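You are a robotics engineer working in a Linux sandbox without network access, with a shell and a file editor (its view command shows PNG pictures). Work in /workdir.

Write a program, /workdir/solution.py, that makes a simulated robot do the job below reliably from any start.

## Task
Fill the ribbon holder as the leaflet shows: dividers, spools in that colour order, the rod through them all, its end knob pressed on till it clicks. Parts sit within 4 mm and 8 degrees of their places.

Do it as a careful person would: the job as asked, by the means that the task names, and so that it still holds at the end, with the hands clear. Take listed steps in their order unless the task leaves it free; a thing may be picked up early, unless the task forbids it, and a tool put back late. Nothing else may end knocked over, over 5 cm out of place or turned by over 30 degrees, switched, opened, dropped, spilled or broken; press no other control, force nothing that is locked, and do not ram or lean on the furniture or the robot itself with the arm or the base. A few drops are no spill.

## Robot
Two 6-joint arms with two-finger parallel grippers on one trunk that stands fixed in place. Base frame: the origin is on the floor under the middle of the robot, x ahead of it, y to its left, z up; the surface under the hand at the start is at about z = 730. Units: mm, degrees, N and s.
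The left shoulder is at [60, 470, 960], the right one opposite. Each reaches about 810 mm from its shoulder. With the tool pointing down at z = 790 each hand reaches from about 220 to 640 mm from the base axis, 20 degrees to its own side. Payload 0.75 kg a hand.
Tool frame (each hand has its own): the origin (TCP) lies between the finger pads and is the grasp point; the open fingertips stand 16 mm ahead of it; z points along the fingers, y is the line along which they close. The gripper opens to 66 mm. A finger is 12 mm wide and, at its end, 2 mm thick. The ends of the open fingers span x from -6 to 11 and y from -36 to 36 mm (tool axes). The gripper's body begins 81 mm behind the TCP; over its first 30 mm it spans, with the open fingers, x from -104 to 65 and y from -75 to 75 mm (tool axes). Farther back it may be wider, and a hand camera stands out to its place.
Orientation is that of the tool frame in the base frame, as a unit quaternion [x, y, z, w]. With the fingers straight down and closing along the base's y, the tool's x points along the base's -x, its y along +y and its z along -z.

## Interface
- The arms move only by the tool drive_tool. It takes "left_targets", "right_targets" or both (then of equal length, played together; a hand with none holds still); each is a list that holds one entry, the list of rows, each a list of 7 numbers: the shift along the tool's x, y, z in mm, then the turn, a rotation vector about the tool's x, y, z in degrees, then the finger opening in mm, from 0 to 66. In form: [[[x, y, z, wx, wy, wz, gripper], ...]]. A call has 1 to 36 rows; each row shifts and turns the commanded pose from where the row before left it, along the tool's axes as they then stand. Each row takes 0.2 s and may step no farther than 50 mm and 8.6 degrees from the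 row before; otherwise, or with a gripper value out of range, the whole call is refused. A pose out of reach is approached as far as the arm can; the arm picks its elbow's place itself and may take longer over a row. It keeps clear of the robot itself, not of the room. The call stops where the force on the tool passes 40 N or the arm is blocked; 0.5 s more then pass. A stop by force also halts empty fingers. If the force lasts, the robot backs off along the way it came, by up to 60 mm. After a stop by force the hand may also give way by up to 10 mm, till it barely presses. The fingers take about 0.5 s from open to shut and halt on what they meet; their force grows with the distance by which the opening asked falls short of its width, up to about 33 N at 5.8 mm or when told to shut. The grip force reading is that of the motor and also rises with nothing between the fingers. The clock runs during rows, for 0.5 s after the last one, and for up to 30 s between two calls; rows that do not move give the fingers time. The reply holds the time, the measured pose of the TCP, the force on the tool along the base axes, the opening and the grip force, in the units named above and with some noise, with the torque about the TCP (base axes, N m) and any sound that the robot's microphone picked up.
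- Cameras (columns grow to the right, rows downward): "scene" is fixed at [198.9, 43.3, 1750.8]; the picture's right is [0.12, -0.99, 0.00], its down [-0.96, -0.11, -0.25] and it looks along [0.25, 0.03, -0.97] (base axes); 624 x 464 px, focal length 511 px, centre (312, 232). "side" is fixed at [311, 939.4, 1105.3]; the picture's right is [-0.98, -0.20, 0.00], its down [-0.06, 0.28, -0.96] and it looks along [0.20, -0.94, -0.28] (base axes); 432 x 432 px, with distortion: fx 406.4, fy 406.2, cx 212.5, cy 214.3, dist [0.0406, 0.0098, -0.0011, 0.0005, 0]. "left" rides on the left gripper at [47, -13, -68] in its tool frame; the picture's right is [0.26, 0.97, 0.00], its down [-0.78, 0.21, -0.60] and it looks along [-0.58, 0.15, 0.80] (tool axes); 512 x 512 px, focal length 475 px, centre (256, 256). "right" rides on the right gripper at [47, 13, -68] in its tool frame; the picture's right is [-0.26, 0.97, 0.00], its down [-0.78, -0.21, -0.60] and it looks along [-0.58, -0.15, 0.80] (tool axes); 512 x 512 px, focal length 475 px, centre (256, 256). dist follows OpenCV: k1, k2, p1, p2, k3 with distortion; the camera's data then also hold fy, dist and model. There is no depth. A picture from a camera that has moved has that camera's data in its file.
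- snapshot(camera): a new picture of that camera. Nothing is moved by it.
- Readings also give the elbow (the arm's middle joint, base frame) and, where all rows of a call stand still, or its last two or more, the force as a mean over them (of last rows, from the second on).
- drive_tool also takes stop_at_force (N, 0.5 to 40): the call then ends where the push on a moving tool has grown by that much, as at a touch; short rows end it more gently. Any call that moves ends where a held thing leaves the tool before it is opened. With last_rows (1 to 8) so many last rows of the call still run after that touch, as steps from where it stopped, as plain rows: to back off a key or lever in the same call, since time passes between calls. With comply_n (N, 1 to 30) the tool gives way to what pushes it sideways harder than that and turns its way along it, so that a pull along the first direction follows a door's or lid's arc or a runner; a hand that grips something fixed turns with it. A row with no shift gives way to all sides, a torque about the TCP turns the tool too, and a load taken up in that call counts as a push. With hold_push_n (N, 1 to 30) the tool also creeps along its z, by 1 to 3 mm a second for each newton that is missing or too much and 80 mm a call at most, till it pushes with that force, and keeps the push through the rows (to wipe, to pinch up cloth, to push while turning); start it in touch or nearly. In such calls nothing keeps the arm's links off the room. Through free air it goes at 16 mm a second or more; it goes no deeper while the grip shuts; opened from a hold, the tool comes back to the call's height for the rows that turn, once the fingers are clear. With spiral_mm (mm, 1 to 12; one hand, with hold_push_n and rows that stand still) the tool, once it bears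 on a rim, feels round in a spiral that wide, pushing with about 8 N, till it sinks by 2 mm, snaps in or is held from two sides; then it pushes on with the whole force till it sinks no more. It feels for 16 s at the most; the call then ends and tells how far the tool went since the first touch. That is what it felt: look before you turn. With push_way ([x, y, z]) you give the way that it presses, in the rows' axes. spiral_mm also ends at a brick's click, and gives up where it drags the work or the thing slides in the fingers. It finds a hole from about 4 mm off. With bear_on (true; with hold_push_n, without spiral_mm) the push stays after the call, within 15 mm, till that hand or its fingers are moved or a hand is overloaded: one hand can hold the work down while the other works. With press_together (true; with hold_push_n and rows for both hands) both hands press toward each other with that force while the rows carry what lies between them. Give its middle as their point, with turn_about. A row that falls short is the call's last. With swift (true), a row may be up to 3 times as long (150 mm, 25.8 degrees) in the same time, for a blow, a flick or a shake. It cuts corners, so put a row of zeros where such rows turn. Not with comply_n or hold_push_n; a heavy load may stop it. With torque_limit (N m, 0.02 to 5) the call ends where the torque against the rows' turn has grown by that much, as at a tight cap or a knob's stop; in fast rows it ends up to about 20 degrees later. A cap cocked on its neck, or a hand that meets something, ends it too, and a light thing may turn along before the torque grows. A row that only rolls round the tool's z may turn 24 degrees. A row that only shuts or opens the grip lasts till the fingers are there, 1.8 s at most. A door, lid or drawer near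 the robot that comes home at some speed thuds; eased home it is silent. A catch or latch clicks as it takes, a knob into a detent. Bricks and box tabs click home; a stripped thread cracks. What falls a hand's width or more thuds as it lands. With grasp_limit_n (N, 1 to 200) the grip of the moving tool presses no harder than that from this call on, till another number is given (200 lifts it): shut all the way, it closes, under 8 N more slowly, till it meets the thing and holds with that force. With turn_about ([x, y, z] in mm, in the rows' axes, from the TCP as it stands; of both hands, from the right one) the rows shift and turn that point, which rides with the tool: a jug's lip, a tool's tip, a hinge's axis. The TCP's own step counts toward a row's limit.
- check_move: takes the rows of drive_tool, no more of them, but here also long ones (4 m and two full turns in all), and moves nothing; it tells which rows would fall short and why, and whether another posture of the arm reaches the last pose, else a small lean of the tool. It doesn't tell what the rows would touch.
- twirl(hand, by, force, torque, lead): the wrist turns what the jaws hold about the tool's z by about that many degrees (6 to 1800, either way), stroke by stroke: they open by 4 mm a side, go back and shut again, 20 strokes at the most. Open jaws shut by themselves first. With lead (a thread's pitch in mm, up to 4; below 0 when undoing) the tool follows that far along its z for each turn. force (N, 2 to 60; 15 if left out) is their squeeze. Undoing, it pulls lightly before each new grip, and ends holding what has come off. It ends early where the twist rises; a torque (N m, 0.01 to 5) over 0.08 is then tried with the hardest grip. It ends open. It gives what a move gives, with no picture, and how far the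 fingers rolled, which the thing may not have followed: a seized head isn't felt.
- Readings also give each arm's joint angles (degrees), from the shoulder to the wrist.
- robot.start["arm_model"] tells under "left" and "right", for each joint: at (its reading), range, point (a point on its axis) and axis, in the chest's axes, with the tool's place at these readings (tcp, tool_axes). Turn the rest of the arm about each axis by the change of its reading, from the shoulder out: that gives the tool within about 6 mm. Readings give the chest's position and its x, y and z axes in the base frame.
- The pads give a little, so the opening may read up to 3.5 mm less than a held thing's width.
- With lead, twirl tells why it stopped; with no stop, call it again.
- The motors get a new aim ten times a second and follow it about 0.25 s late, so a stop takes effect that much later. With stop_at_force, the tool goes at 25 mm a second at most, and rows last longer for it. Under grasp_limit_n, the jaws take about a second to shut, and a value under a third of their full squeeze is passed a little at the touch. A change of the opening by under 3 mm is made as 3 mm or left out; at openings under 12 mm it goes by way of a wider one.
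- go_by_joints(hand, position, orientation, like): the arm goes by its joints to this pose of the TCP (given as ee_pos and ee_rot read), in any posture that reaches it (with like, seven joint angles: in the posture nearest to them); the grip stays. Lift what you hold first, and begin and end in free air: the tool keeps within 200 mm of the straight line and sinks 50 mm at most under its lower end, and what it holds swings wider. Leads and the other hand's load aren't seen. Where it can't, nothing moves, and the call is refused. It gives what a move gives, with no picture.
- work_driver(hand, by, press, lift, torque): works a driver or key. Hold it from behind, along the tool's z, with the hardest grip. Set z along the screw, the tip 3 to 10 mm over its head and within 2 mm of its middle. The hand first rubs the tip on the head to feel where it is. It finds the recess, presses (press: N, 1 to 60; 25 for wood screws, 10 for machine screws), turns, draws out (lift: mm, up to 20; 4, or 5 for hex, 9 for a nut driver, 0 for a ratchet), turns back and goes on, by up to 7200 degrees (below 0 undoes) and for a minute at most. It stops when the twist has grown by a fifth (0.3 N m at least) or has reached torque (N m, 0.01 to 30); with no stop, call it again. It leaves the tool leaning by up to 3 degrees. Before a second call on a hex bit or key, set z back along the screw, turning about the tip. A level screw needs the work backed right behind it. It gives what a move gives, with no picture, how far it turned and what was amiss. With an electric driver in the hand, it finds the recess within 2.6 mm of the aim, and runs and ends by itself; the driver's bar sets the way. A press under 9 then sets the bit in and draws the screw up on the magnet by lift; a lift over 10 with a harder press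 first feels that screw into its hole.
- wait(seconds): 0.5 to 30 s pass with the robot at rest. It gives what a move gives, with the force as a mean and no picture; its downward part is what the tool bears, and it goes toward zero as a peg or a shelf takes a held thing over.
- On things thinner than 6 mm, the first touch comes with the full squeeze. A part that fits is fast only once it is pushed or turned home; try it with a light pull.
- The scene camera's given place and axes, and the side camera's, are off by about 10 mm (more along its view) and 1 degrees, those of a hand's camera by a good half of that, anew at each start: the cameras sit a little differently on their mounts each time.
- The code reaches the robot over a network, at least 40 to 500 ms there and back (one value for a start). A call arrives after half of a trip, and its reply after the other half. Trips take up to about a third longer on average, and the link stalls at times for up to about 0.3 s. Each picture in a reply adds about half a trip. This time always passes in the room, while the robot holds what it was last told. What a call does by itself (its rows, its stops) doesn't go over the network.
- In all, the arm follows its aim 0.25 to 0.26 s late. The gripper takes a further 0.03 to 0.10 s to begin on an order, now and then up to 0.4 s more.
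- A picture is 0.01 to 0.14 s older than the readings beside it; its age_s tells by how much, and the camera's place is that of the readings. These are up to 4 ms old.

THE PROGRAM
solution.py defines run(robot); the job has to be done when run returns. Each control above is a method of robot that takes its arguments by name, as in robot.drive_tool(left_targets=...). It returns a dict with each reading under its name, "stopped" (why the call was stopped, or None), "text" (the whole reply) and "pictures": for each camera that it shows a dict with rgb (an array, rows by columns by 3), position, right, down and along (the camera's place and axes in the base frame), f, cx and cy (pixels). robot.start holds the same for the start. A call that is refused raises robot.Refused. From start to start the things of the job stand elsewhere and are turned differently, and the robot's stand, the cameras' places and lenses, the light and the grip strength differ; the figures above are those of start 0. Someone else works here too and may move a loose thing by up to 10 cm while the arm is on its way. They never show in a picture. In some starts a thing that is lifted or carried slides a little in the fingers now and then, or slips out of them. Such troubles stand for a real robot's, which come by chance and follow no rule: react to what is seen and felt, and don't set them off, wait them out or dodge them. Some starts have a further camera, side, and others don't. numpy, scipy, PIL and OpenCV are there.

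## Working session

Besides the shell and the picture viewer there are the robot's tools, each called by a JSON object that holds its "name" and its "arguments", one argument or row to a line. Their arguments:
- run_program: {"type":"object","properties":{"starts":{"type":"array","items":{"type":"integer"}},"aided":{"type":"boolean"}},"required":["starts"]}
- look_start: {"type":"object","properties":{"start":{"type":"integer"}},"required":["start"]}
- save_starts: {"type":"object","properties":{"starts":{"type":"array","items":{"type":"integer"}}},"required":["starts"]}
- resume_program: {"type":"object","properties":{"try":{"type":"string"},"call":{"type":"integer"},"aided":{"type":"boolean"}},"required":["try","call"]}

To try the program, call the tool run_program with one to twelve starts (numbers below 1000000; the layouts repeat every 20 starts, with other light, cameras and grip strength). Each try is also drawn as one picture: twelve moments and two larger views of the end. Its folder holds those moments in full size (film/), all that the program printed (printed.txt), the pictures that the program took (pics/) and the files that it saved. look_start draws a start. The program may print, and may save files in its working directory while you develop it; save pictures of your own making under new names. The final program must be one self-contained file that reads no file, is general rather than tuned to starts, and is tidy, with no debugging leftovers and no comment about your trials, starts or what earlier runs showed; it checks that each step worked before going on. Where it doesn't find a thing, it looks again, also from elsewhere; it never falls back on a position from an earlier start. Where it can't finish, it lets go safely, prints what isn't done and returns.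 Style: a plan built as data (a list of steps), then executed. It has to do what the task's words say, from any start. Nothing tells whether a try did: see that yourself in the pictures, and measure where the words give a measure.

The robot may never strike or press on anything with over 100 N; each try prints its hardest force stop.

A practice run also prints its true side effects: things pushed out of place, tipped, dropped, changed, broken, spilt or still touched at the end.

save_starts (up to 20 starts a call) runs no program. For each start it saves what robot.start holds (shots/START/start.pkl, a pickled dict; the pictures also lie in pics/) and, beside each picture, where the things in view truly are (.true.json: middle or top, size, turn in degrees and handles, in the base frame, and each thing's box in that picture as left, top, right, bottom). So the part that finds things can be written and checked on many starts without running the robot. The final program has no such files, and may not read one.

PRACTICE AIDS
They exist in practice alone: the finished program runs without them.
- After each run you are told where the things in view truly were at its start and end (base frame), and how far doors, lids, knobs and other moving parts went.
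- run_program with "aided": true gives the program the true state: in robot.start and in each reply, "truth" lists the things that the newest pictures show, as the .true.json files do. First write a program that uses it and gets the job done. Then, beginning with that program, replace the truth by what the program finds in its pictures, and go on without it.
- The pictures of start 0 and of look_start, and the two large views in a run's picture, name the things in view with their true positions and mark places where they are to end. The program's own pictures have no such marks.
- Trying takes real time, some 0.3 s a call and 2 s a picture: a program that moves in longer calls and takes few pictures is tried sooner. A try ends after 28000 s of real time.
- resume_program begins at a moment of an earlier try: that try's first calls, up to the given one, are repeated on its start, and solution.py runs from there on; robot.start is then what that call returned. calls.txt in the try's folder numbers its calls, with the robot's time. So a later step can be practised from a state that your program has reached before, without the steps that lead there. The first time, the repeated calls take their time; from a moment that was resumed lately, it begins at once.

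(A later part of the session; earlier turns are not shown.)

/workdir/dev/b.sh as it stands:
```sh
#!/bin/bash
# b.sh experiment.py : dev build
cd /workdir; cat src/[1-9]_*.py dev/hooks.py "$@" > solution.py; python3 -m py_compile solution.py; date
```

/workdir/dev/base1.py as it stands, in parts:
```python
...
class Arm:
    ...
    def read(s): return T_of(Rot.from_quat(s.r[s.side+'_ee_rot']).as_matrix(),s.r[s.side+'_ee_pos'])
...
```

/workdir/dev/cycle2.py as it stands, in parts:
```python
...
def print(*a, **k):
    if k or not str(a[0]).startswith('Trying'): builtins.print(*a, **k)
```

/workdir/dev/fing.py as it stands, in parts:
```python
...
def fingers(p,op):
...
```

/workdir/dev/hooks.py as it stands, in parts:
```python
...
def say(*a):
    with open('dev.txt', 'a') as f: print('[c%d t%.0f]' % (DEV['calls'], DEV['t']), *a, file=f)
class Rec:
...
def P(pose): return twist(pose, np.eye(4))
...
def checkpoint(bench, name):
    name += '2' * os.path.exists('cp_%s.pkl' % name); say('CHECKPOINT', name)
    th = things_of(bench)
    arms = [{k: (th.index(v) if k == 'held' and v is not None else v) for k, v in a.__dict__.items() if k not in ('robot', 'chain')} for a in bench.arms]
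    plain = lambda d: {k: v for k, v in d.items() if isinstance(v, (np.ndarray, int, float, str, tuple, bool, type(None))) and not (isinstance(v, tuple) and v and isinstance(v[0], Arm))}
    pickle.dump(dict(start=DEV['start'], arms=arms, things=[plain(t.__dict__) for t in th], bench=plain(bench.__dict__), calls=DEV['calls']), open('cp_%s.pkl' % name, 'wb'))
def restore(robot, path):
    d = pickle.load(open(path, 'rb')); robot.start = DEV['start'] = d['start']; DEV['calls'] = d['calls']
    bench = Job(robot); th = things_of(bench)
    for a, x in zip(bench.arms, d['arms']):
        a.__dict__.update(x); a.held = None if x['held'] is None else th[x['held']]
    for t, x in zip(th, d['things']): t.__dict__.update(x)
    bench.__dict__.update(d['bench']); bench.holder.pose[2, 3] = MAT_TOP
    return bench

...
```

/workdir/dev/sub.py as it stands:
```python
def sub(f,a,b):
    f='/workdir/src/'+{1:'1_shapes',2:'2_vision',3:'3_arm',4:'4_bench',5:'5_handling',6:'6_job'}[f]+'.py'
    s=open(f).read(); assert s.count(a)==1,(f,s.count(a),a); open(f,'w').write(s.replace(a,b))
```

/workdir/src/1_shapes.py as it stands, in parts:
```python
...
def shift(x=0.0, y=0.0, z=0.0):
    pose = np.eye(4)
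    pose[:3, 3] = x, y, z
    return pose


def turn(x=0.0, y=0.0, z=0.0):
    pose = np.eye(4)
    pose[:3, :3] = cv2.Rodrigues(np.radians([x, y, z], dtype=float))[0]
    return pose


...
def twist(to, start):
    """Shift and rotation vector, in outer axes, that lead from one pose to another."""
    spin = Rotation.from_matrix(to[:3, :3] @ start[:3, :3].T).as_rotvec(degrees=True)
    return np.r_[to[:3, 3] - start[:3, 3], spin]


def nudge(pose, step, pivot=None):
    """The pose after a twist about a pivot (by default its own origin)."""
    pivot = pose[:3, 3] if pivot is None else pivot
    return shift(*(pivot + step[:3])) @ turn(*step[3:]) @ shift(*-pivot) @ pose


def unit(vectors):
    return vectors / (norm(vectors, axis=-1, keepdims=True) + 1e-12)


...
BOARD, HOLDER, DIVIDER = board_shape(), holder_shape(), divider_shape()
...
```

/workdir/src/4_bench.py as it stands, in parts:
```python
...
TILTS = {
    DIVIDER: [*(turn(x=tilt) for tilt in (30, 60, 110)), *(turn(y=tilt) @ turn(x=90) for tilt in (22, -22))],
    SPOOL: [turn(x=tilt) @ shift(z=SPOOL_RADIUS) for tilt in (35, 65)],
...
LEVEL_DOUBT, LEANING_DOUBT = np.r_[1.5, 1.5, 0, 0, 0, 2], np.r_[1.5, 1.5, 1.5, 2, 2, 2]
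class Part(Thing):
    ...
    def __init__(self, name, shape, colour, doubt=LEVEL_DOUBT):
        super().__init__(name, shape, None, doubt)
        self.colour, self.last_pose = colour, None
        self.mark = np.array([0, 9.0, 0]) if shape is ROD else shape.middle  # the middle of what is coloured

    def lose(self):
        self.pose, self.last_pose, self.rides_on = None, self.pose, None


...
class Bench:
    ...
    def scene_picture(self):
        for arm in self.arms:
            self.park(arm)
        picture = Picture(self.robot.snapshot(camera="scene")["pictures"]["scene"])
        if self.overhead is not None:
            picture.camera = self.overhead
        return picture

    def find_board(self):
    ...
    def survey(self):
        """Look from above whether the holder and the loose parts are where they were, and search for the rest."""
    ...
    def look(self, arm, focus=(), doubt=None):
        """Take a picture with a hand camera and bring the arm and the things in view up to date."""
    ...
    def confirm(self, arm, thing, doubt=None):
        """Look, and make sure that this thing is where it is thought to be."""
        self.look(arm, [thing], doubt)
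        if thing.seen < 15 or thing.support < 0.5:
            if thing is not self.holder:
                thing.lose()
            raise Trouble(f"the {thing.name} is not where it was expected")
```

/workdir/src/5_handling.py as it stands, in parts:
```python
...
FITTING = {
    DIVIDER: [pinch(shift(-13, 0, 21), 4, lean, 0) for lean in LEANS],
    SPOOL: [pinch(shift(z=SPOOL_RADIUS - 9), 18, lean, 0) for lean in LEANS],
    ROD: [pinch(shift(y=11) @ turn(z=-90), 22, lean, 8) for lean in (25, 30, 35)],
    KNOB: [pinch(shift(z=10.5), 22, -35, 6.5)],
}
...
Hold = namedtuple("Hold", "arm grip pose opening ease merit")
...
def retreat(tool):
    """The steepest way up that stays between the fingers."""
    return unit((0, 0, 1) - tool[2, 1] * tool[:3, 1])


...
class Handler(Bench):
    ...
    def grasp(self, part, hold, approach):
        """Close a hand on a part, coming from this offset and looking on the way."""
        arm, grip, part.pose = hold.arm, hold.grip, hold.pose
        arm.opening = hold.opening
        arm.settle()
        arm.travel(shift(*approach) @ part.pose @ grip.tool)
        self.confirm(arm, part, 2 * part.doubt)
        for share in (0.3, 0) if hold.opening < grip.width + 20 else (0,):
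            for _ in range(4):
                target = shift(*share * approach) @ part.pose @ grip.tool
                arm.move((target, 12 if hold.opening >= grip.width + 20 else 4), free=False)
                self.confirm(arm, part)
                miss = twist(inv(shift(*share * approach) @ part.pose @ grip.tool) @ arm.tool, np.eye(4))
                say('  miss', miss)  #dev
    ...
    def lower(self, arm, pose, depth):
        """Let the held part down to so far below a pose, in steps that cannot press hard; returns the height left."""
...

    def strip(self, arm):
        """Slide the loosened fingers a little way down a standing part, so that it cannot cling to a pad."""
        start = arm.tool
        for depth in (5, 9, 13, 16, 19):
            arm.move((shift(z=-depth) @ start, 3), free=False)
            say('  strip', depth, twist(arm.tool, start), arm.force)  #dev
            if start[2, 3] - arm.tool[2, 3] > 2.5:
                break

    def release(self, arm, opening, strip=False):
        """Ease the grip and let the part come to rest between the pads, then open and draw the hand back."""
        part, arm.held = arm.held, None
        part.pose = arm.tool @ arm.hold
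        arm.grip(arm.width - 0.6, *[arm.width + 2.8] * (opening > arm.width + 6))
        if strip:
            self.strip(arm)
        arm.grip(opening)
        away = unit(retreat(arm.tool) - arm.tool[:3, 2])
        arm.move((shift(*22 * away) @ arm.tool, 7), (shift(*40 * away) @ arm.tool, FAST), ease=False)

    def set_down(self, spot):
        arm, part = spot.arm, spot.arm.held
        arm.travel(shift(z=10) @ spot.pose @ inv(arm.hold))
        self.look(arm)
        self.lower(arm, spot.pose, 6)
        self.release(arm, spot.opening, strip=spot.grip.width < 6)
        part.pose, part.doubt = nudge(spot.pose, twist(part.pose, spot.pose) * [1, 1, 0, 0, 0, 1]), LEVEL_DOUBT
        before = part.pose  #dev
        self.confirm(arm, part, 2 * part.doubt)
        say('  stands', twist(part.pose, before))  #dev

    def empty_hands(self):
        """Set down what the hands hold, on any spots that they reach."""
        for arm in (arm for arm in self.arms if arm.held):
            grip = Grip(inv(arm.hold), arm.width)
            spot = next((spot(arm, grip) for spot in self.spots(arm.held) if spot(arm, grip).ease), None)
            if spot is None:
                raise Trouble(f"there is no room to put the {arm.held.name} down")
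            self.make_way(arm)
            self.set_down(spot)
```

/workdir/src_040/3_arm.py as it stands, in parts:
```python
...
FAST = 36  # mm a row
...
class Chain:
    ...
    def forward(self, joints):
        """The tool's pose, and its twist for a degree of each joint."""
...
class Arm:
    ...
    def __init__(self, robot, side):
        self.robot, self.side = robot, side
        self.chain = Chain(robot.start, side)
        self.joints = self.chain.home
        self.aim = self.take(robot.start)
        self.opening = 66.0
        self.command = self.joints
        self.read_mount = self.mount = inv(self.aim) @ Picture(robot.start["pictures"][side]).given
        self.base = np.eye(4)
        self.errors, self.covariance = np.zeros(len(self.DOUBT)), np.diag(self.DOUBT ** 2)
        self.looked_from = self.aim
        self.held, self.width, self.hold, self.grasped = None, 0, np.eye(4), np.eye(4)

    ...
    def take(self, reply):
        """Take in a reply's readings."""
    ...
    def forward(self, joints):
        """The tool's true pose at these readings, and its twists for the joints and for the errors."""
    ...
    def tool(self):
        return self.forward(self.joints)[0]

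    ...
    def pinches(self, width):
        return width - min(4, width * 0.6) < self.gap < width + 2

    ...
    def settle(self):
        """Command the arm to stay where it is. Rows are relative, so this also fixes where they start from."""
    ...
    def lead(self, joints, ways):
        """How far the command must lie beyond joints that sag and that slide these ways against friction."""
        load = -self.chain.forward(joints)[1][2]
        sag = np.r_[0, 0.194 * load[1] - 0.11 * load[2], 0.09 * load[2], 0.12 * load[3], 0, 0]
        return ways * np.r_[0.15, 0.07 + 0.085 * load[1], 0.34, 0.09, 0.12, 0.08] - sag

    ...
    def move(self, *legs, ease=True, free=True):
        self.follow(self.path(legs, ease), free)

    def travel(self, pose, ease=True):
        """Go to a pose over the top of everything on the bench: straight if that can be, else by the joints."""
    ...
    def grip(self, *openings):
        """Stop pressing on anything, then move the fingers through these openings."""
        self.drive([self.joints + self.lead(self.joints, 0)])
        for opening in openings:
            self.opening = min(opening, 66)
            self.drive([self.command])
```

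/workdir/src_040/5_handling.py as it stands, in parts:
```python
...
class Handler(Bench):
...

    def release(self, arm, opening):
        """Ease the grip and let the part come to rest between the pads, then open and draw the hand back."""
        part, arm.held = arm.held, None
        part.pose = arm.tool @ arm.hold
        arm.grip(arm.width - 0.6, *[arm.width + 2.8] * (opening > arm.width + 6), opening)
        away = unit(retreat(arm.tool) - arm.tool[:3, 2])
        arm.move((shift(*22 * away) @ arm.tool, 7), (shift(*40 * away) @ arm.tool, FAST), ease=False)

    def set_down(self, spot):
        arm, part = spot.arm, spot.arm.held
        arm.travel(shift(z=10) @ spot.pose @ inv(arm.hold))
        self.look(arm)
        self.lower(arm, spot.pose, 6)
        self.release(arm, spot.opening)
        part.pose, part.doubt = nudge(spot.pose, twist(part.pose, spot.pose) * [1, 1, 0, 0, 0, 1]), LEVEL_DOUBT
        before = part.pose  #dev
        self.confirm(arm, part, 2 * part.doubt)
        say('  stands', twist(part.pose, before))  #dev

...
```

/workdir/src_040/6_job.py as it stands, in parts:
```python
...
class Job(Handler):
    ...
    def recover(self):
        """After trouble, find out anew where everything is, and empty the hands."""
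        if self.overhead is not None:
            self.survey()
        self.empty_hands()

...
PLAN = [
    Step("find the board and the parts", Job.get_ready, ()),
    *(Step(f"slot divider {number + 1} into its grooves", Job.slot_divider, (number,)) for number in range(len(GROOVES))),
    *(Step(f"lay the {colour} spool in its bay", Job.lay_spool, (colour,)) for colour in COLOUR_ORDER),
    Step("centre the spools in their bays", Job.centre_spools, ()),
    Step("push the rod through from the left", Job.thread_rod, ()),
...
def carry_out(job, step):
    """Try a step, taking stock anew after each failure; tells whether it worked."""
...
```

```bash
cd /workdir && cp -r src src_053 && python3 - <<'E'
exec(open('dev/sub.py').read())
sub(5,'''        for depth in (5, 9, 13, 16, 19):''','''        for depth in (6, 12, 17, 22, 26, 30):''')
sub(5,'''"""Slide the loosened fingers a little way down a standing part, so that it cannot cling to a pad."""''','''"""Slide the loosened fingers a little way down a standing part, to free it from a pad that it clings to."""''')
sub(5,'''    def release(self, arm, opening, strip=False):''','''    def release(self, arm, opening):''')
sub(5,'''        part, arm.held = arm.held, None
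        part.pose = arm.tool @ arm.hold
        arm.grip(arm.width - 0.6, *[arm.width + 2.8] * (opening > arm.width + 6))
        if strip:
            self.strip(arm)
''','''        part, arm.released, arm.held = arm.held, arm.held, None
        part.pose = arm.tool @ arm.hold
        arm.grip(arm.width - 0.6, *[arm.width + 2.8] * (opening > arm.width + 6))
        if part.clings:
            self.strip(arm)
            part.clings = False
''')
sub(5,"self.release(arm, spot.opening, strip=spot.grip.width < 6)","self.release(arm, spot.opening)")
sub(5,'''        arm.opening = hold.opening
        arm.settle()
''','''        arm.opening, arm.released = hold.opening, None
        arm.settle()
''')
sub(5,'''    def empty_hands(self):''','''    def reclaim(self, arm):
        """Feel whether a lost part still clings to the hand that let it go; if so, it is held again."""
        part, arm.released = arm.released, None
        if part is not None and part.pose is None:
            arm.grip(0)
            say('RECLAIM', part.name, arm.gap)  #dev
            if arm.pinches(arm.width):
                arm.held, part.clings = part, True
            else:
                arm.grip(66)

    def empty_hands(self):''')
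sub(3,"self.held, self.width, self.hold, self.grasped = None, 0, np.eye(4), np.eye(4)","self.held = self.released = None\n        self.width, self.hold, self.grasped = 0, np.eye(4), np.eye(4)")
sub(4,"self.colour, self.last_pose = colour, None","self.colour, self.last_pose, self.clings = colour, None, False")
sub(6,'''        if self.overhead is not None:
            self.survey()
        self.empty_hands()
''','''        for arm in self.arms:
            self.reclaim(arm)
        self.empty_hands()
        if self.overhead is not None:
            self.survey()
''') if 0 else sub(6,'''        if self.overhead is not None:
            self.survey()
''','''        for arm in self.arms:
            self.reclaim(arm)
        if self.overhead is not None:
            self.survey()
''')
s=open('dev/hooks.py').read()
s=s.replace("(th.index(v) if k == 'held' and v is not None else v)","(th.index(v) if k in ('held', 'released') and v is not None else v)")
s=s.replace("a.held = None if x['held'] is None else th[x['held']]","a.held = None if x['held'] is None else th[x['held']]; a.released = None if x.get('released') is None else th[x['released']]")
open('dev/hooks.py','w').write(s)
E
cat > dev/cling.py <<'E'

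def run(robot):
    robot = Rec(robot); now = robot.start
    one = now['clock'] > 700
    job = restore(robot, '/workdir/runs/' + ('041_start101/cp_slot_divider2.pkl' if one else '041_start108/cp_slot_divider0.pkl'))
    k = 3 if one else 1
    for arm in job.arms: arm.take(now)
    arm = job.right; arm.opening = 32; arm.settle()
    job.left.opening = 66; job.left.settle()
    part = job.dividers[k]; part.lose(); arm.released = part; arm.width = 4
    arm.hold = arm.grasped = inv(FITTING[DIVIDER][0].tool)
    try:
        job.recover()
    except Trouble as e: say('TROUBLE', e)
    try:
        print(carry_out(job, PLAN[1 + k]))
    except Exception: say(traceback.format_exc()); print('CRASH', traceback.format_exc()[-300:])
E
dev/b.sh dev/full.py dev/cling.py
```

```text
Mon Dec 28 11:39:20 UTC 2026
```

{"name": "resume_program", "arguments": {
  "try": "041_start101",
  "call": 657,
  "aided": true
}}

```text
start 101: the program ran to its end; ended at 1143 s after 90 calls; force stops 0; side effects: none; picture: runs/054_start101/film.png
truly, at the start (base frame, mm): ribbon spool middle [330.0, 25.0, 765.0], turned 0.0 degrees; ribbon spool middle [330.0, -131.0, 765.0], turned 0.0 degrees; ribbon spool middle [330.0, -79.0, 765.0], turned 0.0 degrees; ribbon spool middle [330.0, 77.0, 765.0], turned 0.0 degrees; ribbon spool middle [330.0, -27.0, 765.0], turned 0.0 degrees; divider middle [480.0, -18.0, 759.0], turned -90.0 degrees; divider middle [480.0, -58.0, 759.0], turned -90.0 degrees; divider middle [480.0, -98.0, 759.0], turned -90.0 degrees; divider middle [480.0, -138.0, 759.0], turned -90.0 degrees; spool rod middle [310.0, 374.0, 757.0], turned -179.0 degrees; end knob middle [325.0, 231.0, 748.0], turned 84.0 degrees; ribbon holder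 middle [440.0, 172.0, 767.0], turned -90.0 degrees; ribbon work board middle [400.0, 172.0, 744.0], turned -90.0 degrees
truly, at the end (base frame, mm): ribbon spool middle [330.0, 25.0, 766.0], turned 0.0 degrees; ribbon spool middle [330.0, -131.0, 766.0], turned 0.0 degrees; ribbon spool middle [330.0, -79.0, 766.0], turned 0.0 degrees; ribbon spool middle [330.0, 77.0, 766.0], turned 0.0 degrees; ribbon spool middle [330.0, -27.0, 766.0], turned 0.0 degrees; divider middle [440.0, 214.0, 769.0], turned -89.0 degrees; divider middle [440.0, 185.0, 769.0], turned -90.0 degrees; divider middle [440.0, 158.0, 769.0], turned -90.0 degrees; divider middle [281.0, -21.0, 770.0], turned 107.0 degrees; spool rod middle [310.0, 374.0, 757.0], turned -179.0 degrees; end knob middle [325.0, 231.0, 748.0], turned 84.0 degrees; leaf pane middle [396.0, 658.0, 739.0], turned 0.0 degrees; leaf pane middle [501.0, 647.0, 739.0], turned 144.0 degrees; leaf pane middle [494.0, 724.0, 739.0], turned 38.0 degrees; ribbon holder middle [440.0, 172.0, 767.0], turned -90.0 degrees; ribbon work board middle [400.0, 172.0, 744.0], turned -90.0 degrees
Trying to slot divider 4 into its grooves: the divider 4 was not found.
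Trying to slot divider 4 into its grooves: the divider 4 is not where it was expected.
Trying to slot divider 4 into its grooves: the divider 4 is not where it was expected.
Trying to slot divider 4 into its grooves: the divider 4 lies so that no hand can take it.
Trying to slot divider 4 into its grooves: the divider 4 lies so that no hand can take it.
Trying to slot divider 4 into its grooves: the divider 4 lies so that no hand can take it.
False
```

{"name": "resume_program", "arguments": {
  "try": "041_start108",
  "call": 382,
  "aided": true
}}

```text
start 108: the program ran to its end; ended at 1184 s after 271 calls; force stops 0; side effects: none; picture: runs/055_start108/film.png
truly, at the start (base frame, mm): ribbon spool middle [330.0, -25.0, 765.0], turned 0.0 degrees; ribbon spool middle [330.0, -181.0, 765.0], turned 0.0 degrees; ribbon spool middle [330.0, -129.0, 765.0], turned 0.0 degrees; ribbon spool middle [330.0, 27.0, 765.0], turned 0.0 degrees; ribbon spool middle [330.0, -77.0, 765.0], turned 0.0 degrees; divider middle [480.0, -68.0, 759.0], turned -90.0 degrees; divider middle [480.0, -108.0, 759.0], turned -90.0 degrees; divider middle [480.0, -148.0, 759.0], turned -90.0 degrees; divider middle [480.0, -188.0, 759.0], turned -90.0 degrees; spool rod middle [310.0, 324.0, 757.0], turned -179.0 degrees; end knob middle [364.0, 163.0, 748.0], turned 170.0 degrees; ribbon holder middle [440.0, 122.0, 767.0], turned -90.0 degrees; ribbon work board middle [400.0, 122.0, 744.0], turned -90.0 degrees
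truly, at the end (base frame, mm): ribbon spool middle [330.0, -25.0, 765.0], turned 3.0 degrees; ribbon spool middle [330.0, -181.0, 766.0], turned 0.0 degrees; ribbon spool middle [330.0, -129.0, 766.0], turned 0.0 degrees; ribbon spool middle [330.0, 27.0, 766.0], turned 0.0 degrees; ribbon spool middle [330.0, -77.0, 766.0], turned 0.0 degrees; divider middle [440.0, 166.0, 769.0], turned -90.0 degrees; divider middle [440.0, 138.0, 769.0], turned -90.0 degrees; divider middle [480.0, -148.0, 759.0], turned -90.0 degrees; divider middle [480.0, -188.0, 759.0], turned -90.0 degrees; spool rod middle [310.0, 324.0, 757.0], turned -179.0 degrees; end knob middle [364.0, 163.0, 748.0], turned 170.0 degrees; ribbon holder middle [439.0, 124.0, 767.0], turned -90.0 degrees; ribbon work board middle [400.0, 122.0, 744.0], turned -90.0 degrees; ribbon holder leaflet middle [728.0, 123.0, 863.0], turned -98.0 degrees
Trying to slot divider 2 into its grooves: the divider 2 was not found.
Trying to slot divider 2 into its grooves: the divider 2 is not where it was expected.
Trying to slot divider 2 into its grooves: the divider 2 is not where it was expected.
Trying to slot divider 2 into its grooves: the divider 2 is not where it was expected.
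Trying to slot divider 2 into its grooves: the divider 2 is not where it was expected.
True
```

```bash
cd /workdir && for d in runs/054_start101 runs/055_start108; do echo == $d; grep -vE 'look|miss|creep' $d/dev.txt | cut -c1-170 | head -42; done
```

```text
== runs/054_start101
[c497 t876] RECLAIM divider 4 3.0
[c501 t883] find_holder [-0.7 -0.1  0.8  0.   0.   0.4] 0.89064884
[c505 t896]   lower 2.0 [ 7.   2.4  7.9  0.7 -0.6 -0.8] [-3.3 -6.1  7.9]
[c509 t900]   strip 6 [ 1.1  0.8 -4.5  0.2 -0.3 -0.1] [1.1 1.4 2.6]
[c513 t903] TROUBLE the divider 4 is not where it was expected
[c513 t903] TROUBLE slot divider 4 into its grooves the divider 4 was not found
[c515 t906] RECLAIM divider 4 0.0
[c521 t916] find_holder [-0.7 -0.1  0.8  0.   0.   0.4] 0.885383
[c523 t922] LOCATE divider 4 [-163.3 -172.5   15. ] [-179.4 -180.9    6.4   51.2   77.4   88.2] 134 0.95 1.5
[c523 t922] DRAG divider 4 left [-15.  26.   0.] [-160.7 -173.6   27.5    0.     0.     0. ]
[c528 t950]   dragged [-0.2  1.1 -5.6  0.3  0.2 -0.1] [  5.1 -10.2  -4.8]
[c532 t957] find_holder [-0.7 -0.1  0.8  0.   0.   0.4] 0.88236076
[c534 t963] LOCATE divider 4 [-168.7 -168.    15. ] [-184.1 -174.8    2.    60.    82.1   82.1] 130 0.90 0.0
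[c534 t963] DRAG divider 4 left [-15.  26.   0.] [-164.7 -168.6   20.     0.     0.     0. ]
[c539 t993]   dragged [ 2.7 -3.3 -0.  -1.  -0.4  0.3] [ 5.3 -7.9 -1.5]
[c543 t1001] find_holder [-0.7 -0.1  0.8  0.   0.   0.4] 0.8893923
[c546 t1009] LOCATE divider 4 [-171.3 -163.4   15. ] [-186.9 -170.9    2.    60.5   81.5   81.5] 123 0.89 0.0
[c546 t1009] route divider 4 left width 62 open 66 ease 50 tool [-168.1 -165.2   16.9  -14.2   -2.1 -162.6] grip [  0.   14.9  19.6 -61.9  61.9  73.7] spot (array([-178.,
[c556 t1045] TROUBLE slot divider 4 into its grooves the divider 4 is not where it was expected
[c561 t1057] find_holder [-0.7 -0.1  0.8  0.   0.   0.4] 0.8812518
[c563 t1063] LOCATE divider 4 [-157.7 -200.5   15. ] [-149.7 -190.8   10.4    1.9  -11.4   16.6] 96 0.70 1.5
[c563 t1063] route divider 4 right width 4 open 32 ease 70 tool [-157.7 -193.4   51.5    1.9  -11.4   16.6] grip [-0.  0. 42.  0.  0.  0.] spot (array([-178., -175.,    0
[c566 t1077] TROUBLE slot divider 4 into its grooves the divider 4 is not where it was expected
[c569 t1082] find_holder [-0.7 -0.1  0.8  0.   0.   0.4] 0.8856675
[c572 t1090] LOCATE divider 4 [-158.6 -200.2   15. ] [-161.9 -173.3   10.3   17.    20.2   20.7] 92 0.60 1.5
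[c575 t1108] LOCATE divider 4 [-158.6 -200.2   15. ] [-149.6 -189.     4.1   10.8    6.2   15.7] 94 0.50 1.5
[c579 t1127] LOCATE divider 4 [ 254.1 -116.2   15. ] [ 271.3 -120.2   17.2  104.1   56.2   18.8] 62 0.86 1.5
[c579 t1127] TROUBLE slot divider 4 into its grooves the divider 4 lies so that no hand can take it
[c582 t1140] find_holder [-0.7 -0.1  0.8  0.   0.   0.4] 0.88988435
[c582 t1140] TROUBLE slot divider 4 into its grooves the divider 4 lies so that no hand can take it
[c583 t1140] find_holder [-0.7 -0.1  0.8  0.   0.   0.4] 0.88403946
[c583 t1140] TROUBLE slot divider 4 into its grooves the divider 4 lies so that no hand can take it
== runs/055_start108
[c228 t566] RECLAIM divider 2 2.4
[c232 t574] find_holder [-1.9  1.6  0.8  0.   0.   0.2] 0.9063964
[c236 t588]   lower 2.0 [11.4 -2.2 12.6 -0.  -0.1 -2.3] [ -3.6 -11.8  15.5]
[c240 t593]   strip 6 [ 0.3  0.8 -4.7  0.4 -0.1 -0.1] [0.4 1.7 2.7]
[c244 t597] TROUBLE the divider 2 is not where it was expected
[c244 t597] TROUBLE slot divider 2 into its grooves the divider 2 was not found
[c246 t600] RECLAIM divider 2 0.0
[c252 t611] find_holder [-1.9  1.6  0.8  0.   0.   0.2] 0.9055512
[c255 t618] LOCATE divider 2 [-252.6  158.1   15. ] [-166.6 -102.2    0.     0.     0.   117.7] 0 0.00 1.5
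[c258 t625] LOCATE divider 2 [-252.6  158.1   15. ] [-166.6 -102.2    0.     0.     0.   117.7] 0 0.00 1.5
[c263 t640] LOCATE divider 2 [ 229.1 -482.6   15. ] [-166.6 -102.2    0.     0.     0.   117.7] 0 0.00 1.5
[c266 t655] LOCATE divider 2 [ 229.1 -482.6   15. ] [-166.6 -102.2    0.     0.     0.   117.7] 0 0.00 1.5
[c271 t673] LOCATE divider 2 [   7.7 -249.5   15. ] [   4.2 -261.4   35.5  106.2  105.7   45.8] 112 0.56 1.5
[c274 t688] LOCATE divider 2 [   7.7 -249.5   15. ] [  41.9 -243.1   29.3  -30.3   -9.8   84.8] 106 0.89 1.5
[c274 t688] route divider 2 left width 4 open 32 ease 52 tool [  28.9 -215.6   56.3  -10.3  -50.   -93.5] grip [-19.8   0.   35.5   0.  -25.    0. ] spot None
[c281 t712] TROUBLE slot divider 2 into its grooves the divider 2 is not where it was expected
[c285 t722] find_holder [-1.9  1.6  0.8  0.   0.   0.2] 0.9059542
[c287 t728] LOCATE divider 2 [-188.3 -112.4   15. ] [-172.7 -105.7    2.    79.7  -49.6  -49.6] 140 0.85 0.0
[c287 t728] DRAG divider 2 left [ 0. 30.  0.] [-190.9 -114.7   20.     0.     0.     0. ]
[c294 t758]   dragged [-1.7 -4.3 -0.  -0.7 -0.4  0.4] [  2.5 -10.   -1.4]
[c298 t766] find_holder [-1.9  1.6  0.8  0.   0.   0.2] 0.8977422
[c301 t772] LOCATE divider 2 [-188.4 -107.5   15. ] [-174.5 -103.2    9.9   84.7  -53.1  -47.8] 80 0.84 1.5
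[c301 t772] route divider 2 left width 62 open 66 ease 50 tool [-186.2 -108.9   23.7   -3.3   13.8   25.8] grip [  0.   15.1  11.5 -83.7  83.7  58.6] spot (array([-178., 
[c314 t803]   sunk [ 0.6 -2.3 -0.8 -0.8 -0.2 -0.3] [-0.7 -0.3  7.5]
[c316 t806]   gap 60.8 24.0 [-0.4 -2.3  1.1  0.6  0.   0.8]
[c317 t808]   lifted 18.3
[c322 t819]   lower 2.6 [ 0.3 -0.6  1.9 -0.1  0.3 -0.1] [-3.   2.7  3.1]
[c323 t820]   lower -2.6 [-0.7 -1.5 -0.9 -0.2 -0.  -0.2] [0.8 1.  8.4]
[c324 t822]   lower -5.4 [-0.5 -1.7 -1.2 -0.4  0.1 -0.2] [-2.6  4.4 13.8]
[c330 t828]   stands [ 0.1  0.6  0.   0.  -0.  -0.3]
[c330 t828] route divider 2 left width 62 open 66 ease 50 tool [-178.6   -8.1   16.3   27.6   27.3  -87.4] grip [ -0.  -14.3  27.   42.9 -42.9  82.4] spot (array([-178., 
[c342 t855]   sunk [-0.6  0.5 -0.8  0.2 -0.2  0. ] [-4.5  9.1  8.7]
[c344 t857]   gap 61.0 24.0 [-0.3 -0.5  0.7 -0.1  0.2 -0.2]
[c345 t859]   lifted 17.8
[c350 t872]   lower 2.0 [ 0.5 -1.6  6.4 -0.6 -0.   0.1] [-1.7  3.1 10. ]
[c356 t878] TROUBLE slot divider 2 into its grooves the divider 2 is not where it was expected
[c358 t882] RECLAIM divider 2 0.0
[c364 t894] find_holder [-1.9  1.6  0.8  0.   0.   0.2] 0.9068448
[c367 t901] LOCATE divider 2 [-183.8  -38.9   15. ] [-175.6  -22.8    2.    87.7  -24.   -24. ] 85 0.88 0.0
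[c367 t901] route divider 2 left width 41 open 66 ease 70 tool [-182.5  -42.4   17.1   19.5   -5.3  148.3] grip [ -4.  -15.1  20.4  89.4 -11.8 -11.8] spot (array([-178. ,
[c371 t923] TROUBLE slot divider 2 into its grooves the divider 2 is not where it was expected
[c376 t938] find_holder [-1.9  1.6  0.8  0.   0.   0.2] 0.9056007
```

```bash
cd /workdir && cat dev/v.py | head -20; python3 dev/v.py 054_start101 4 0.7 497-570; grep -E 'look|miss' runs/054_start101/dev.txt | cut -c1-200 | head -24
```

```text
import sys,glob,cv2,numpy as np,re
# v.py run cols scale [first last | list]
sys.path.insert(0,'/workdir/dev');from dbg import sheet
fs=sorted(glob.glob('/workdir/runs/'+sys.argv[1]+'/v*.jpg'),key=lambda f:int(re.findall(r'v(\d+)',f)[-1]));n=[int(re.findall(r'v(\d+)',f)[-1]) for f in fs]
sel=[]
for a in sys.argv[4:] or ['0-9999']:
    lo,hi=(a.split('-')*2)[:2];sel+=[f for f,k in zip(fs,n) if int(lo)<=k<=int(hi)]
sheet([cv2.imread(f) for f in sel],int(sys.argv[2]),sc=float(sys.argv[3]))
[c504 t892]   look r n466 sup0.91 dtool [ 2.3 -0.1 -1.3 -0.1  0.2  0.1] board:165/0.88 red:127/0.89 purple:174/0.95 HELD 68/0.65 [ 5.5 -3.  -5.   6.5  1.5 -1.2]
[c513 t903]   look r n624 sup0.73 dtool [-0.8  0.3 -0.  -0.1 -0.3  0.2] board:174/0.82 d4:126/0.15 red:178/0.91 purple:144/0.93 
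[c523 t922]   look l n836 sup0.87 dtool [ 0.3 -0.1  2.7 -0.1  1.1  0.1] board:363/0.87 red:97/0.92 orange:36/0.87 yellow:175/0.95 green:17/0.88 purple:148/0.77 
[c525 t944]   look l n1037 sup0.90 dtool [-1.3 -2.5 -2.1  0.1 -0.9 -0.3] board:324/0.85 holder:25/0.59 d4:192/0.94 red:270/0.93 green:36/1.00 purple:190/0.94 
[c534 t963]   look l n886 sup0.94 dtool [ 1.7 -1.2  3.3 -0.1  1.1  0.2] board:348/0.95 red:247/0.91 green:155/0.95 purple:136/0.99 
[c536 t988]   look l n1031 sup0.92 dtool [-1.3 -0.1 -3.1  0.  -1.  -0.2] board:320/0.91 holder:18/0.70 d4:197/0.94 red:198/0.95 green:94/0.95 purple:204/0.87 
[c546 t1009]   look l n808 sup0.92 dtool [ 4.6  2.7  1.5 -0.3  0.3  0. ] board:353/0.95 red:55/0.71 yellow:116/0.92 green:98/0.91 purple:186/0.93 
[c550 t1039]   look l n421 sup0.92 dtool [ 4.1 -2.6 -1.6  0.9  0.3 -0.3] board:100/0.92 d4:188/0.93 red:24/0.96 purple:109/0.91 
[c552 t1042]   look l n411 sup0.91 dtool [-0.1 -1.1 -0.3 -0.1  0.2 -0. ] board:101/0.91 d4:223/0.87 red:54/1.00 purple:33/0.99 
[c552 t1042]   miss [-2.1  0.3  0.5  0.1 -0.3 -0. ]
[c554 t1043]   look l n408 sup0.91 dtool [ 0.6 -0.5  0.1  0.2 -0.2 -0.1] board:91/0.93 d4:204/0.89 red:74/0.93 purple:39/0.92 
[c554 t1043]   miss [ 0.3 -0.5  0.9  0.2  0.1 -0.1]
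[c556 t1045]   look l n351 sup0.56 dtool [ 0.2 -1.   0.6  0.  -0.3 -0.1] board:79/0.90 d4:167/0.14 red:90/0.95 purple:15/1.00 
[c563 t1063]   look r n914 sup0.95 dtool [-4.2  0.6  4.6  0.4  0.5 -0.2] board:400/0.95 red:231/0.96 green:127/0.92 purple:155/0.94 
[c566 t1077]   look r n1023 sup0.87 dtool [-3.6 -0.5 -3.8 -0.4 -1.1  0.1] board:441/0.93 d4:132/0.44 red:83/0.92 yellow:212/0.93 green:63/0.92 purple:92/0.94 
[c572 t1090]   look r n975 sup0.91 dtool [ 4.6  0.9  2.8  0.   0.8 -0.3] board:371/0.89 red:275/0.94 orange:40/0.90 yellow:135/0.94 green:31/0.84 purple:123/0.88 
[c575 t1108]   look r n853 sup0.88 dtool [-3.   1.9  1.4  0.1  0.1  0.3] board:312/0.88 red:98/0.94 orange:45/0.80 yellow:234/0.93 purple:164/0.79 
[c579 t1127]   look l n85 sup0.98 dtool [-5.6  0.9 -0.4 -0.3  0.1  0.2] board:85/0.98 
```

View /workdir/tmp/a.png

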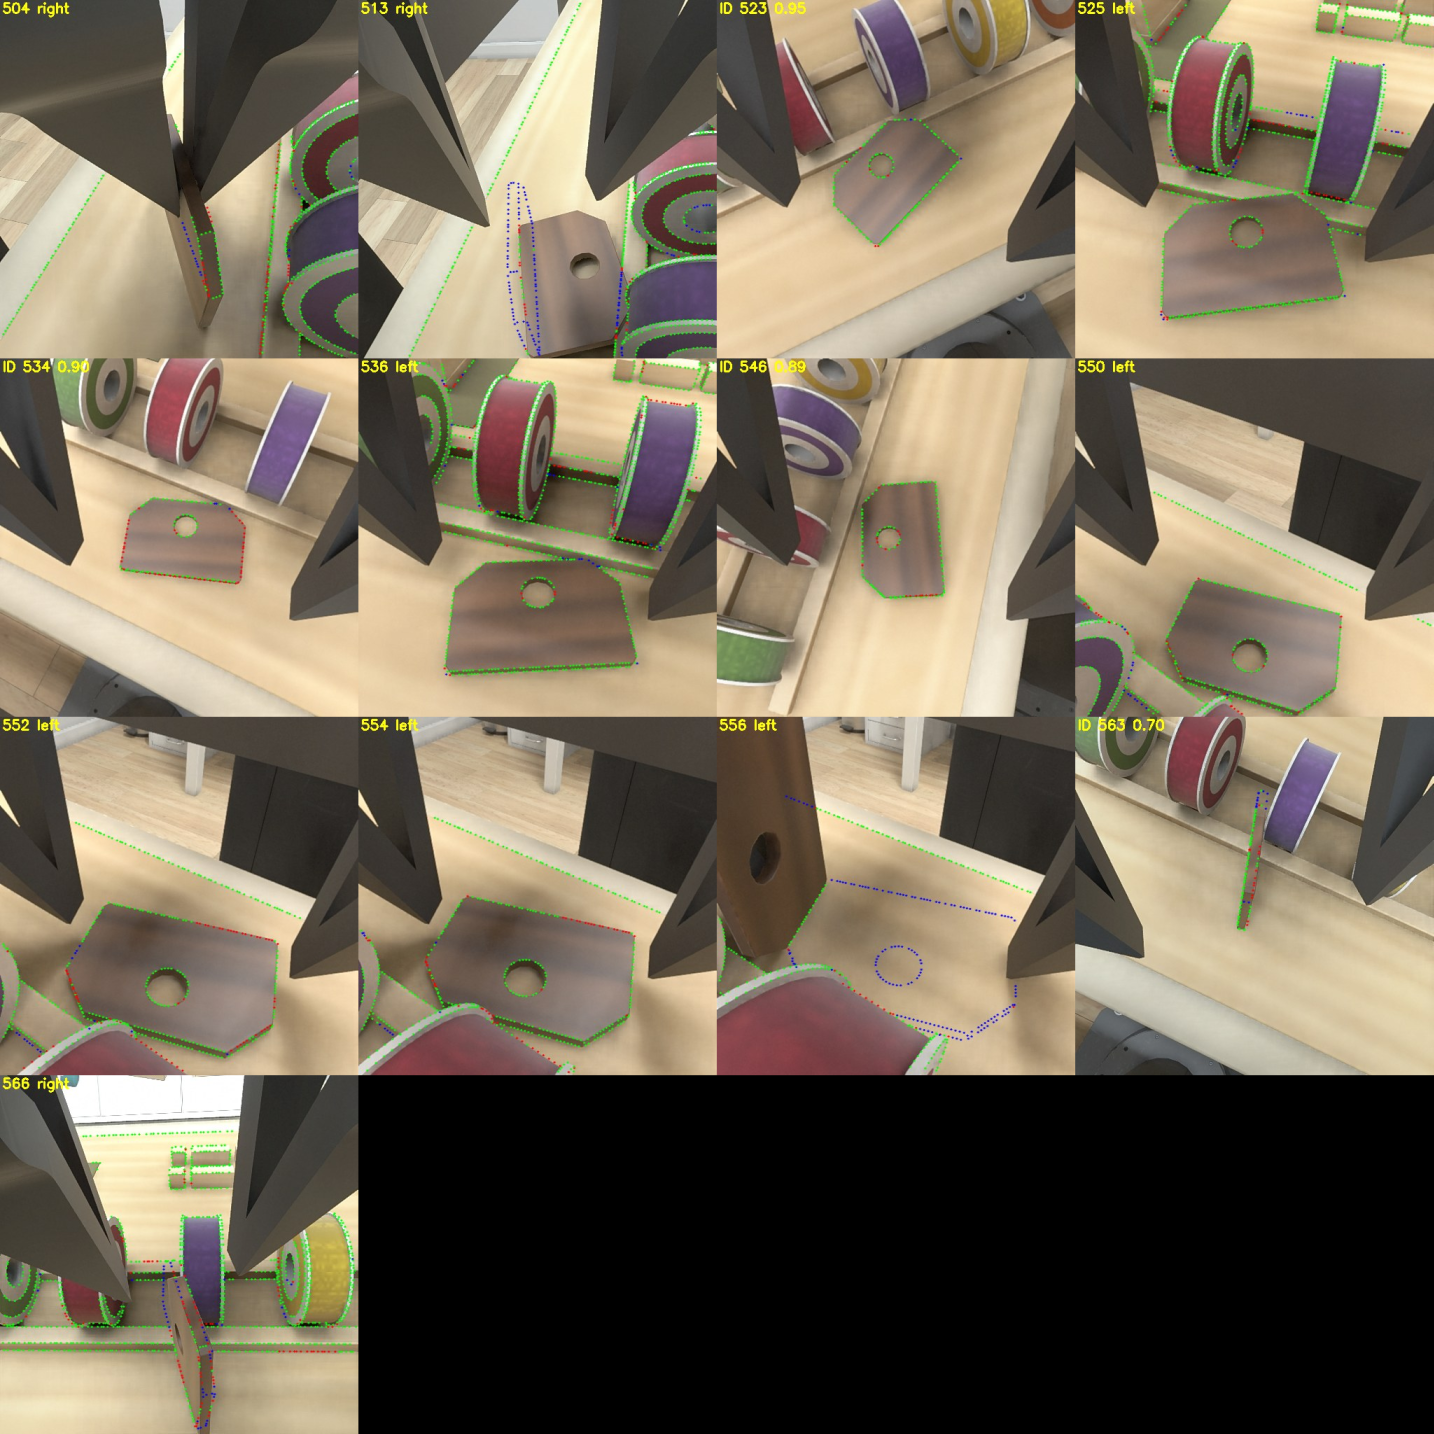

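```bash
cd /workdir && cp src_053/3_arm.py src_053/4_bench.py src_053/5_handling.py src_053/6_job.py src/ && python3 - <<'E'
exec(open('dev/sub.py').read())
s=open('src/5_handling.py').read()
a=s.index('    def strip(self, arm):'); b=s.index('    def empty_hands(self):')
s=s[:a]+'''    def let_go(self, arm, opening, wipe=False):
        """Ease the grip and let the part come to rest between the pads, then open.

        With wipe, the loosened fingers first slide a little way down the part, which frees it if it clings to a pad.
        """
        arm.held = None
        arm.grip(arm.width - 0.6, *[arm.width + 2.8] * (opening > arm.width + 6))
        start = arm.tool
        for depth in (5, 9, 13, 17, 21, 25) if wipe else ():
            arm.move((shift(z=-depth) @ start, 3), free=False)
            say('  wipe', depth, twist(arm.tool, start), arm.force)  #dev
            if start[2, 3] - arm.tool[2, 3] > 2.5:
                break
        arm.grip(opening)

    def withdraw(self, arm):
        away = unit(retreat(arm.tool) - arm.tool[:3, 2])
        arm.move((shift(*22 * away) @ arm.tool, 7), (shift(*40 * away) @ arm.tool, FAST), ease=False)

    def release(self, arm, opening):
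        arm.held.pose = arm.tool @ arm.hold
        self.let_go(arm, opening)
        self.withdraw(arm)

    def stands_free(self, arm, part):
        """Whether a part just let go has stayed midway between the open fingers."""
        before = part.pose
        self.look(arm, [part], 2 * part.doubt)
        say('  free', twist(part.pose, before), part.seen, part.support)  #dev
        return part.support > 0.6 and abs(twist(part.pose, before)[:3] @ arm.tool[:3, 1]) < 5

    def set_down(self, spot):
        arm, part = spot.arm, spot.arm.held
        arm.travel(shift(z=10) @ spot.pose @ inv(arm.hold))
        self.look(arm)
        self.lower(arm, spot.pose, 6)
        for wipe in (False, True, True, True):
            part.pose = nudge(spot.pose, twist(arm.tool @ arm.hold, spot.pose) * [1, 1, 0, 0, 0, 1])
            part.doubt = LEVEL_DOUBT
            self.let_go(arm, spot.opening, wipe)
            if part.shape is not DIVIDER or self.stands_free(arm, part):
                break
            arm.grip(0)
            say('REGRIP', part.name, arm.gap)  #dev
            if not arm.pinches(arm.width):
                break
        if arm.opening < spot.opening:
            arm.grip(spot.opening)
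        self.withdraw(arm)
        before = part.pose  #dev
        self.confirm(arm, part, 2 * part.doubt)
        say('  stands', twist(part.pose, before))  #dev

'''+s[b:]
open('src/5_handling.py','w').write(s)
sub(4,"*(turn(y=tilt) @ turn(x=90) for tilt in (22, -22))],","*(turn(y=tilt) @ turn(x=90) for tilt in (22, -22)),\n              shift(z=21) @ turn(y=90)],")
E
cat > dev/cling.py <<'E'

def run(robot):
    robot = Rec(robot); now = robot.start
    one = now['clock'] > 700
    job = restore(robot, '/workdir/runs/' + ('041_start101/cp_slot_divider2.pkl' if one else '041_start108/cp_slot_divider0.pkl'))
    k = 3 if one else 1
    for arm in job.arms: arm.take(now)
    arm = job.right; part = job.dividers[k]
    job.left.opening = 66
    arm.opening = 0; arm.command = arm.joints + arm.lead(arm.joints, 0); arm.aim = arm.chain.forward(arm.command)[0]; arm.settle()
    arm.held = part; arm.width = 4
    arm.hold = arm.grasped = inv(FITTING[DIVIDER][0].tool)
    job.look(arm); job.look(arm)
    pose = arm.tool @ arm.hold; say('pose', P(pose))
    pose = shift(*pose[:2, 3]) @ turn(z=P(pose)[5])
    arm.travel = job.lower = lambda *a, **k: None
    try:
        job.set_down(Hold(arm, FITTING[DIVIDER][0], pose, 32, 0, 0)); print('ok')
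    except Trouble as e: say('TROUBLE', e); print(e)
E
dev/b.sh dev/full.py dev/cling.py
```

```text
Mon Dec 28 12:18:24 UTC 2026
```

{"name": "resume_program", "arguments": {
  "try": "041_start101",
  "call": 651,
  "aided": true
}}

```text
start 101: the program ran to its end; ended at 884 s after 21 calls; force stops 0; side effects: none; picture: runs/056_start101/film.png
truly, at the start (base frame, mm): ribbon spool middle [330.0, 25.0, 765.0], turned 0.0 degrees; ribbon spool middle [330.0, -131.0, 765.0], turned 0.0 degrees; ribbon spool middle [330.0, -79.0, 765.0], turned 0.0 degrees; ribbon spool middle [330.0, 77.0, 765.0], turned 0.0 degrees; ribbon spool middle [330.0, -27.0, 765.0], turned 0.0 degrees; divider middle [480.0, -18.0, 759.0], turned -90.0 degrees; divider middle [480.0, -58.0, 759.0], turned -90.0 degrees; divider middle [480.0, -98.0, 759.0], turned -90.0 degrees; divider middle [480.0, -138.0, 759.0], turned -90.0 degrees; spool rod middle [310.0, 374.0, 757.0], turned -179.0 degrees; end knob middle [325.0, 231.0, 748.0], turned 84.0 degrees; ribbon holder middle [440.0, 172.0, 767.0], turned -90.0 degrees; ribbon work board middle [400.0, 172.0, 744.0], turned -90.0 degrees
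truly, at the end (base frame, mm): ribbon spool middle [330.0, 25.0, 766.0], turned 0.0 degrees; ribbon spool middle [330.0, -131.0, 766.0], turned 0.0 degrees; ribbon spool middle [330.0, -79.0, 766.0], turned 0.0 degrees; ribbon spool middle [330.0, 77.0, 766.0], turned 0.0 degrees; ribbon spool middle [330.0, -27.0, 766.0], turned 0.0 degrees; divider middle [440.0, 214.0, 769.0], turned -89.0 degrees; divider middle [440.0, 185.0, 769.0], turned -90.0 degrees; divider middle [440.0, 158.0, 769.0], turned -90.0 degrees; divider middle [261.0, -3.0, 759.0], turned -30.0 degrees; spool rod middle [310.0, 374.0, 757.0], turned -179.0 degrees; end knob middle [325.0, 231.0, 748.0], turned 84.0 degrees; ribbon work board middle [400.0, 172.0, 744.0], turned -90.0 degrees; ribbon holder middle [440.0, 172.0, 767.0], turned -90.0 degrees; leaf pane middle [396.0, 658.0, 739.0], turned 0.0 degrees; leaf pane middle [393.0, 742.0, 739.0], turned -94.0 degrees; leaf pane middle [501.0, 647.0, 739.0], turned 144.0 degrees
ok
```

{"name": "resume_program", "arguments": {
  "try": "041_start108",
  "call": 376,
  "aided": true
}}

```text
start 108: the program ran to its end; ended at 576 s after 21 calls; force stops 0; side effects: none; picture: runs/057_start108/film.png
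truly, at the start (base frame, mm): ribbon spool middle [330.0, -25.0, 765.0], turned 0.0 degrees; ribbon spool middle [330.0, -181.0, 765.0], turned 0.0 degrees; ribbon spool middle [330.0, -129.0, 765.0], turned 0.0 degrees; ribbon spool middle [330.0, 27.0, 765.0], turned 0.0 degrees; ribbon spool middle [330.0, -77.0, 765.0], turned 0.0 degrees; divider middle [480.0, -68.0, 759.0], turned -90.0 degrees; divider middle [480.0, -108.0, 759.0], turned -90.0 degrees; divider middle [480.0, -148.0, 759.0], turned -90.0 degrees; divider middle [480.0, -188.0, 759.0], turned -90.0 degrees; spool rod middle [310.0, 324.0, 757.0], turned -179.0 degrees; end knob middle [364.0, 163.0, 748.0], turned 170.0 degrees; ribbon holder middle [440.0, 122.0, 767.0], turned -90.0 degrees; ribbon work board middle [400.0, 122.0, 744.0], turned -90.0 degrees
truly, at the end (base frame, mm): ribbon spool middle [330.0, -25.0, 766.0], turned 0.0 degrees; ribbon spool middle [330.0, -181.0, 766.0], turned 0.0 degrees; ribbon spool middle [330.0, -129.0, 766.0], turned 0.0 degrees; ribbon spool middle [330.0, 27.0, 766.0], turned 0.0 degrees; ribbon spool middle [330.0, -77.0, 766.0], turned 0.0 degrees; divider middle [440.0, 165.0, 769.0], turned -90.0 degrees; divider middle [263.0, 23.0, 759.0], turned -33.0 degrees; divider middle [480.0, -148.0, 759.0], turned -90.0 degrees; divider middle [480.0, -188.0, 759.0], turned -90.0 degrees; spool rod middle [310.0, 324.0, 757.0], turned -179.0 degrees; end knob middle [364.0, 163.0, 748.0], turned 170.0 degrees; ribbon work board middle [400.0, 122.0, 744.0], turned -90.0 degrees; ribbon holder middle [439.0, 123.0, 767.0], turned -90.0 degrees; leaf pane middle [396.0, 608.0, 739.0], turned 0.0 degrees; leaf pane middle [394.0, 692.0,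 739.0], turned -94.0 degrees; leaf pane middle [502.0, 596.0, 739.0], turned 144.0 degrees
ok
```

```bash
cd /workdir && for d in runs/056_start101 runs/057_start108; do echo == $d; cat $d/dev.txt | cut -c1-190 | head -42; done
```

```text
== runs/056_start101
[c495 t868]   look r n249 sup0.94 dtool [-1.2 -0.3 -0.1 -0.1  0.3  0.1] board:146/0.96 green:26/0.92 purple:77/0.93 HELD 64/0.42 [0. 0. 0. 0. 0. 0.]
[c496 t868]   look r n248 sup0.95 dtool [-0.1 -0.3  0.1 -0.1  0.1  0. ] board:144/0.95 green:27/0.92 purple:77/0.96 HELD 91/0.78 [ 9.   0.4  1.1 -0.3 -9.7  0. ]
[c496 t868] pose [-179.2 -174.5    2.4   -0.     1.    60.1]
[c497 t868]   look r n248 sup0.95 dtool [0.  0.  0.1 0.  0.  0. ] board:144/0.94 green:27/0.93 purple:77/0.97 HELD 88/0.86 [-0.1 -0.  -0.1  0.2 -0.8 -0. ]
[c503 t873]   look r n711 sup0.85 dtool [-0.2 -0.7  0.8 -0.   0.7 -0.1] board:233/0.97 d4:159/0.47 red:101/0.95 green:187/0.95 purple:31/0.89 
[c503 t873]   free [0. 0. 0. 0. 0. 0.] 159 0.47469008
[c505 t876] REGRIP divider 4 3.0
[c509 t880]   wipe 5 [ 0.   0.2 -4.5  0.2 -0.   0. ] [0.8 2.1 2.2]
[c512 t882]   look r n687 sup0.92 dtool [-1.4  0.1 -0.5 -0.1 -1.3  0. ] board:232/0.98 d4:168/0.87 red:99/0.89 green:160/0.92 purple:28/0.85 
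[c512 t882]   free [ 0.5  0.2  0.   0.   0.  -0.2] 168 0.86621565
[c514 t884]   look r n927 sup0.91 dtool [-0.8  0.4  0.3  0.  -0.2 -0. ] board:301/0.93 holder:38/0.86 d4:130/0.89 red:86/0.90 green:271/0.89 purple:101/0.95 
[c514 t884]   stands [-0.1 -0.   0.   0.   0.   0. ]
== runs/057_start108
[c226 t556]   look r n117 sup0.97 dtool [ 0.4 -0.3  2.5 -0.2  0.   0.3] board:109/1.00 HELD 51/0.89 [ 6.5 -2.   6.1  6.7  4.2  2.8]
[c227 t556]   look r n119 sup0.95 dtool [0.1 0.1 0.1 0.  0.  0. ] board:110/1.00 HELD 52/0.90 [ 0.2  0.3 -0.1 -0.2  0.2 -0.4]
[c227 t556] pose [-175.4  -95.2   -4.6  -12.7   10.1   56.8]
[c228 t556]   look r n119 sup0.95 dtool [ 0.1 -0.1  0.1  0.   0.  -0. ] board:110/0.99 HELD 52/0.89 [-0.  -0.  -0.   0.1 -0.   0. ]
[c234 t563]   look r n315 sup0.83 dtool [-0.1 -0.8 -0.1  0.2  0.2 -0. ] board:132/0.94 holder:12/1.00 d2:156/0.70 knob:15/1.00 
[c234 t563]   free [-9.7  5.8  0.   0.   0.   3. ] 156 0.70079094
[c236 t566] REGRIP divider 2 2.4
[c240 t571]   wipe 5 [ 0.1  0.1 -5.   0.2 -0.  -0.1] [-0.3 -3.   2.7]
[c243 t573]   look r n311 sup0.92 dtool [-0.4 -1.  -0.1  0.  -0.1  0. ] board:125/0.97 d2:166/0.88 knob:12/1.00 
[c243 t573]   free [-3.  -2.3  0.   0.   0.   0.3] 166 0.880267
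[c245 t575]   look r n460 sup0.90 dtool [ 0.1  0.5  0.8 -0.1  0.3 -0.2] board:205/0.92 holder:70/0.76 d2:118/0.91 red:22/0.91 knob:39/0.92 
[c245 t575]   stands [ 0.1  0.1  0.   0.   0.  -0.2]
```

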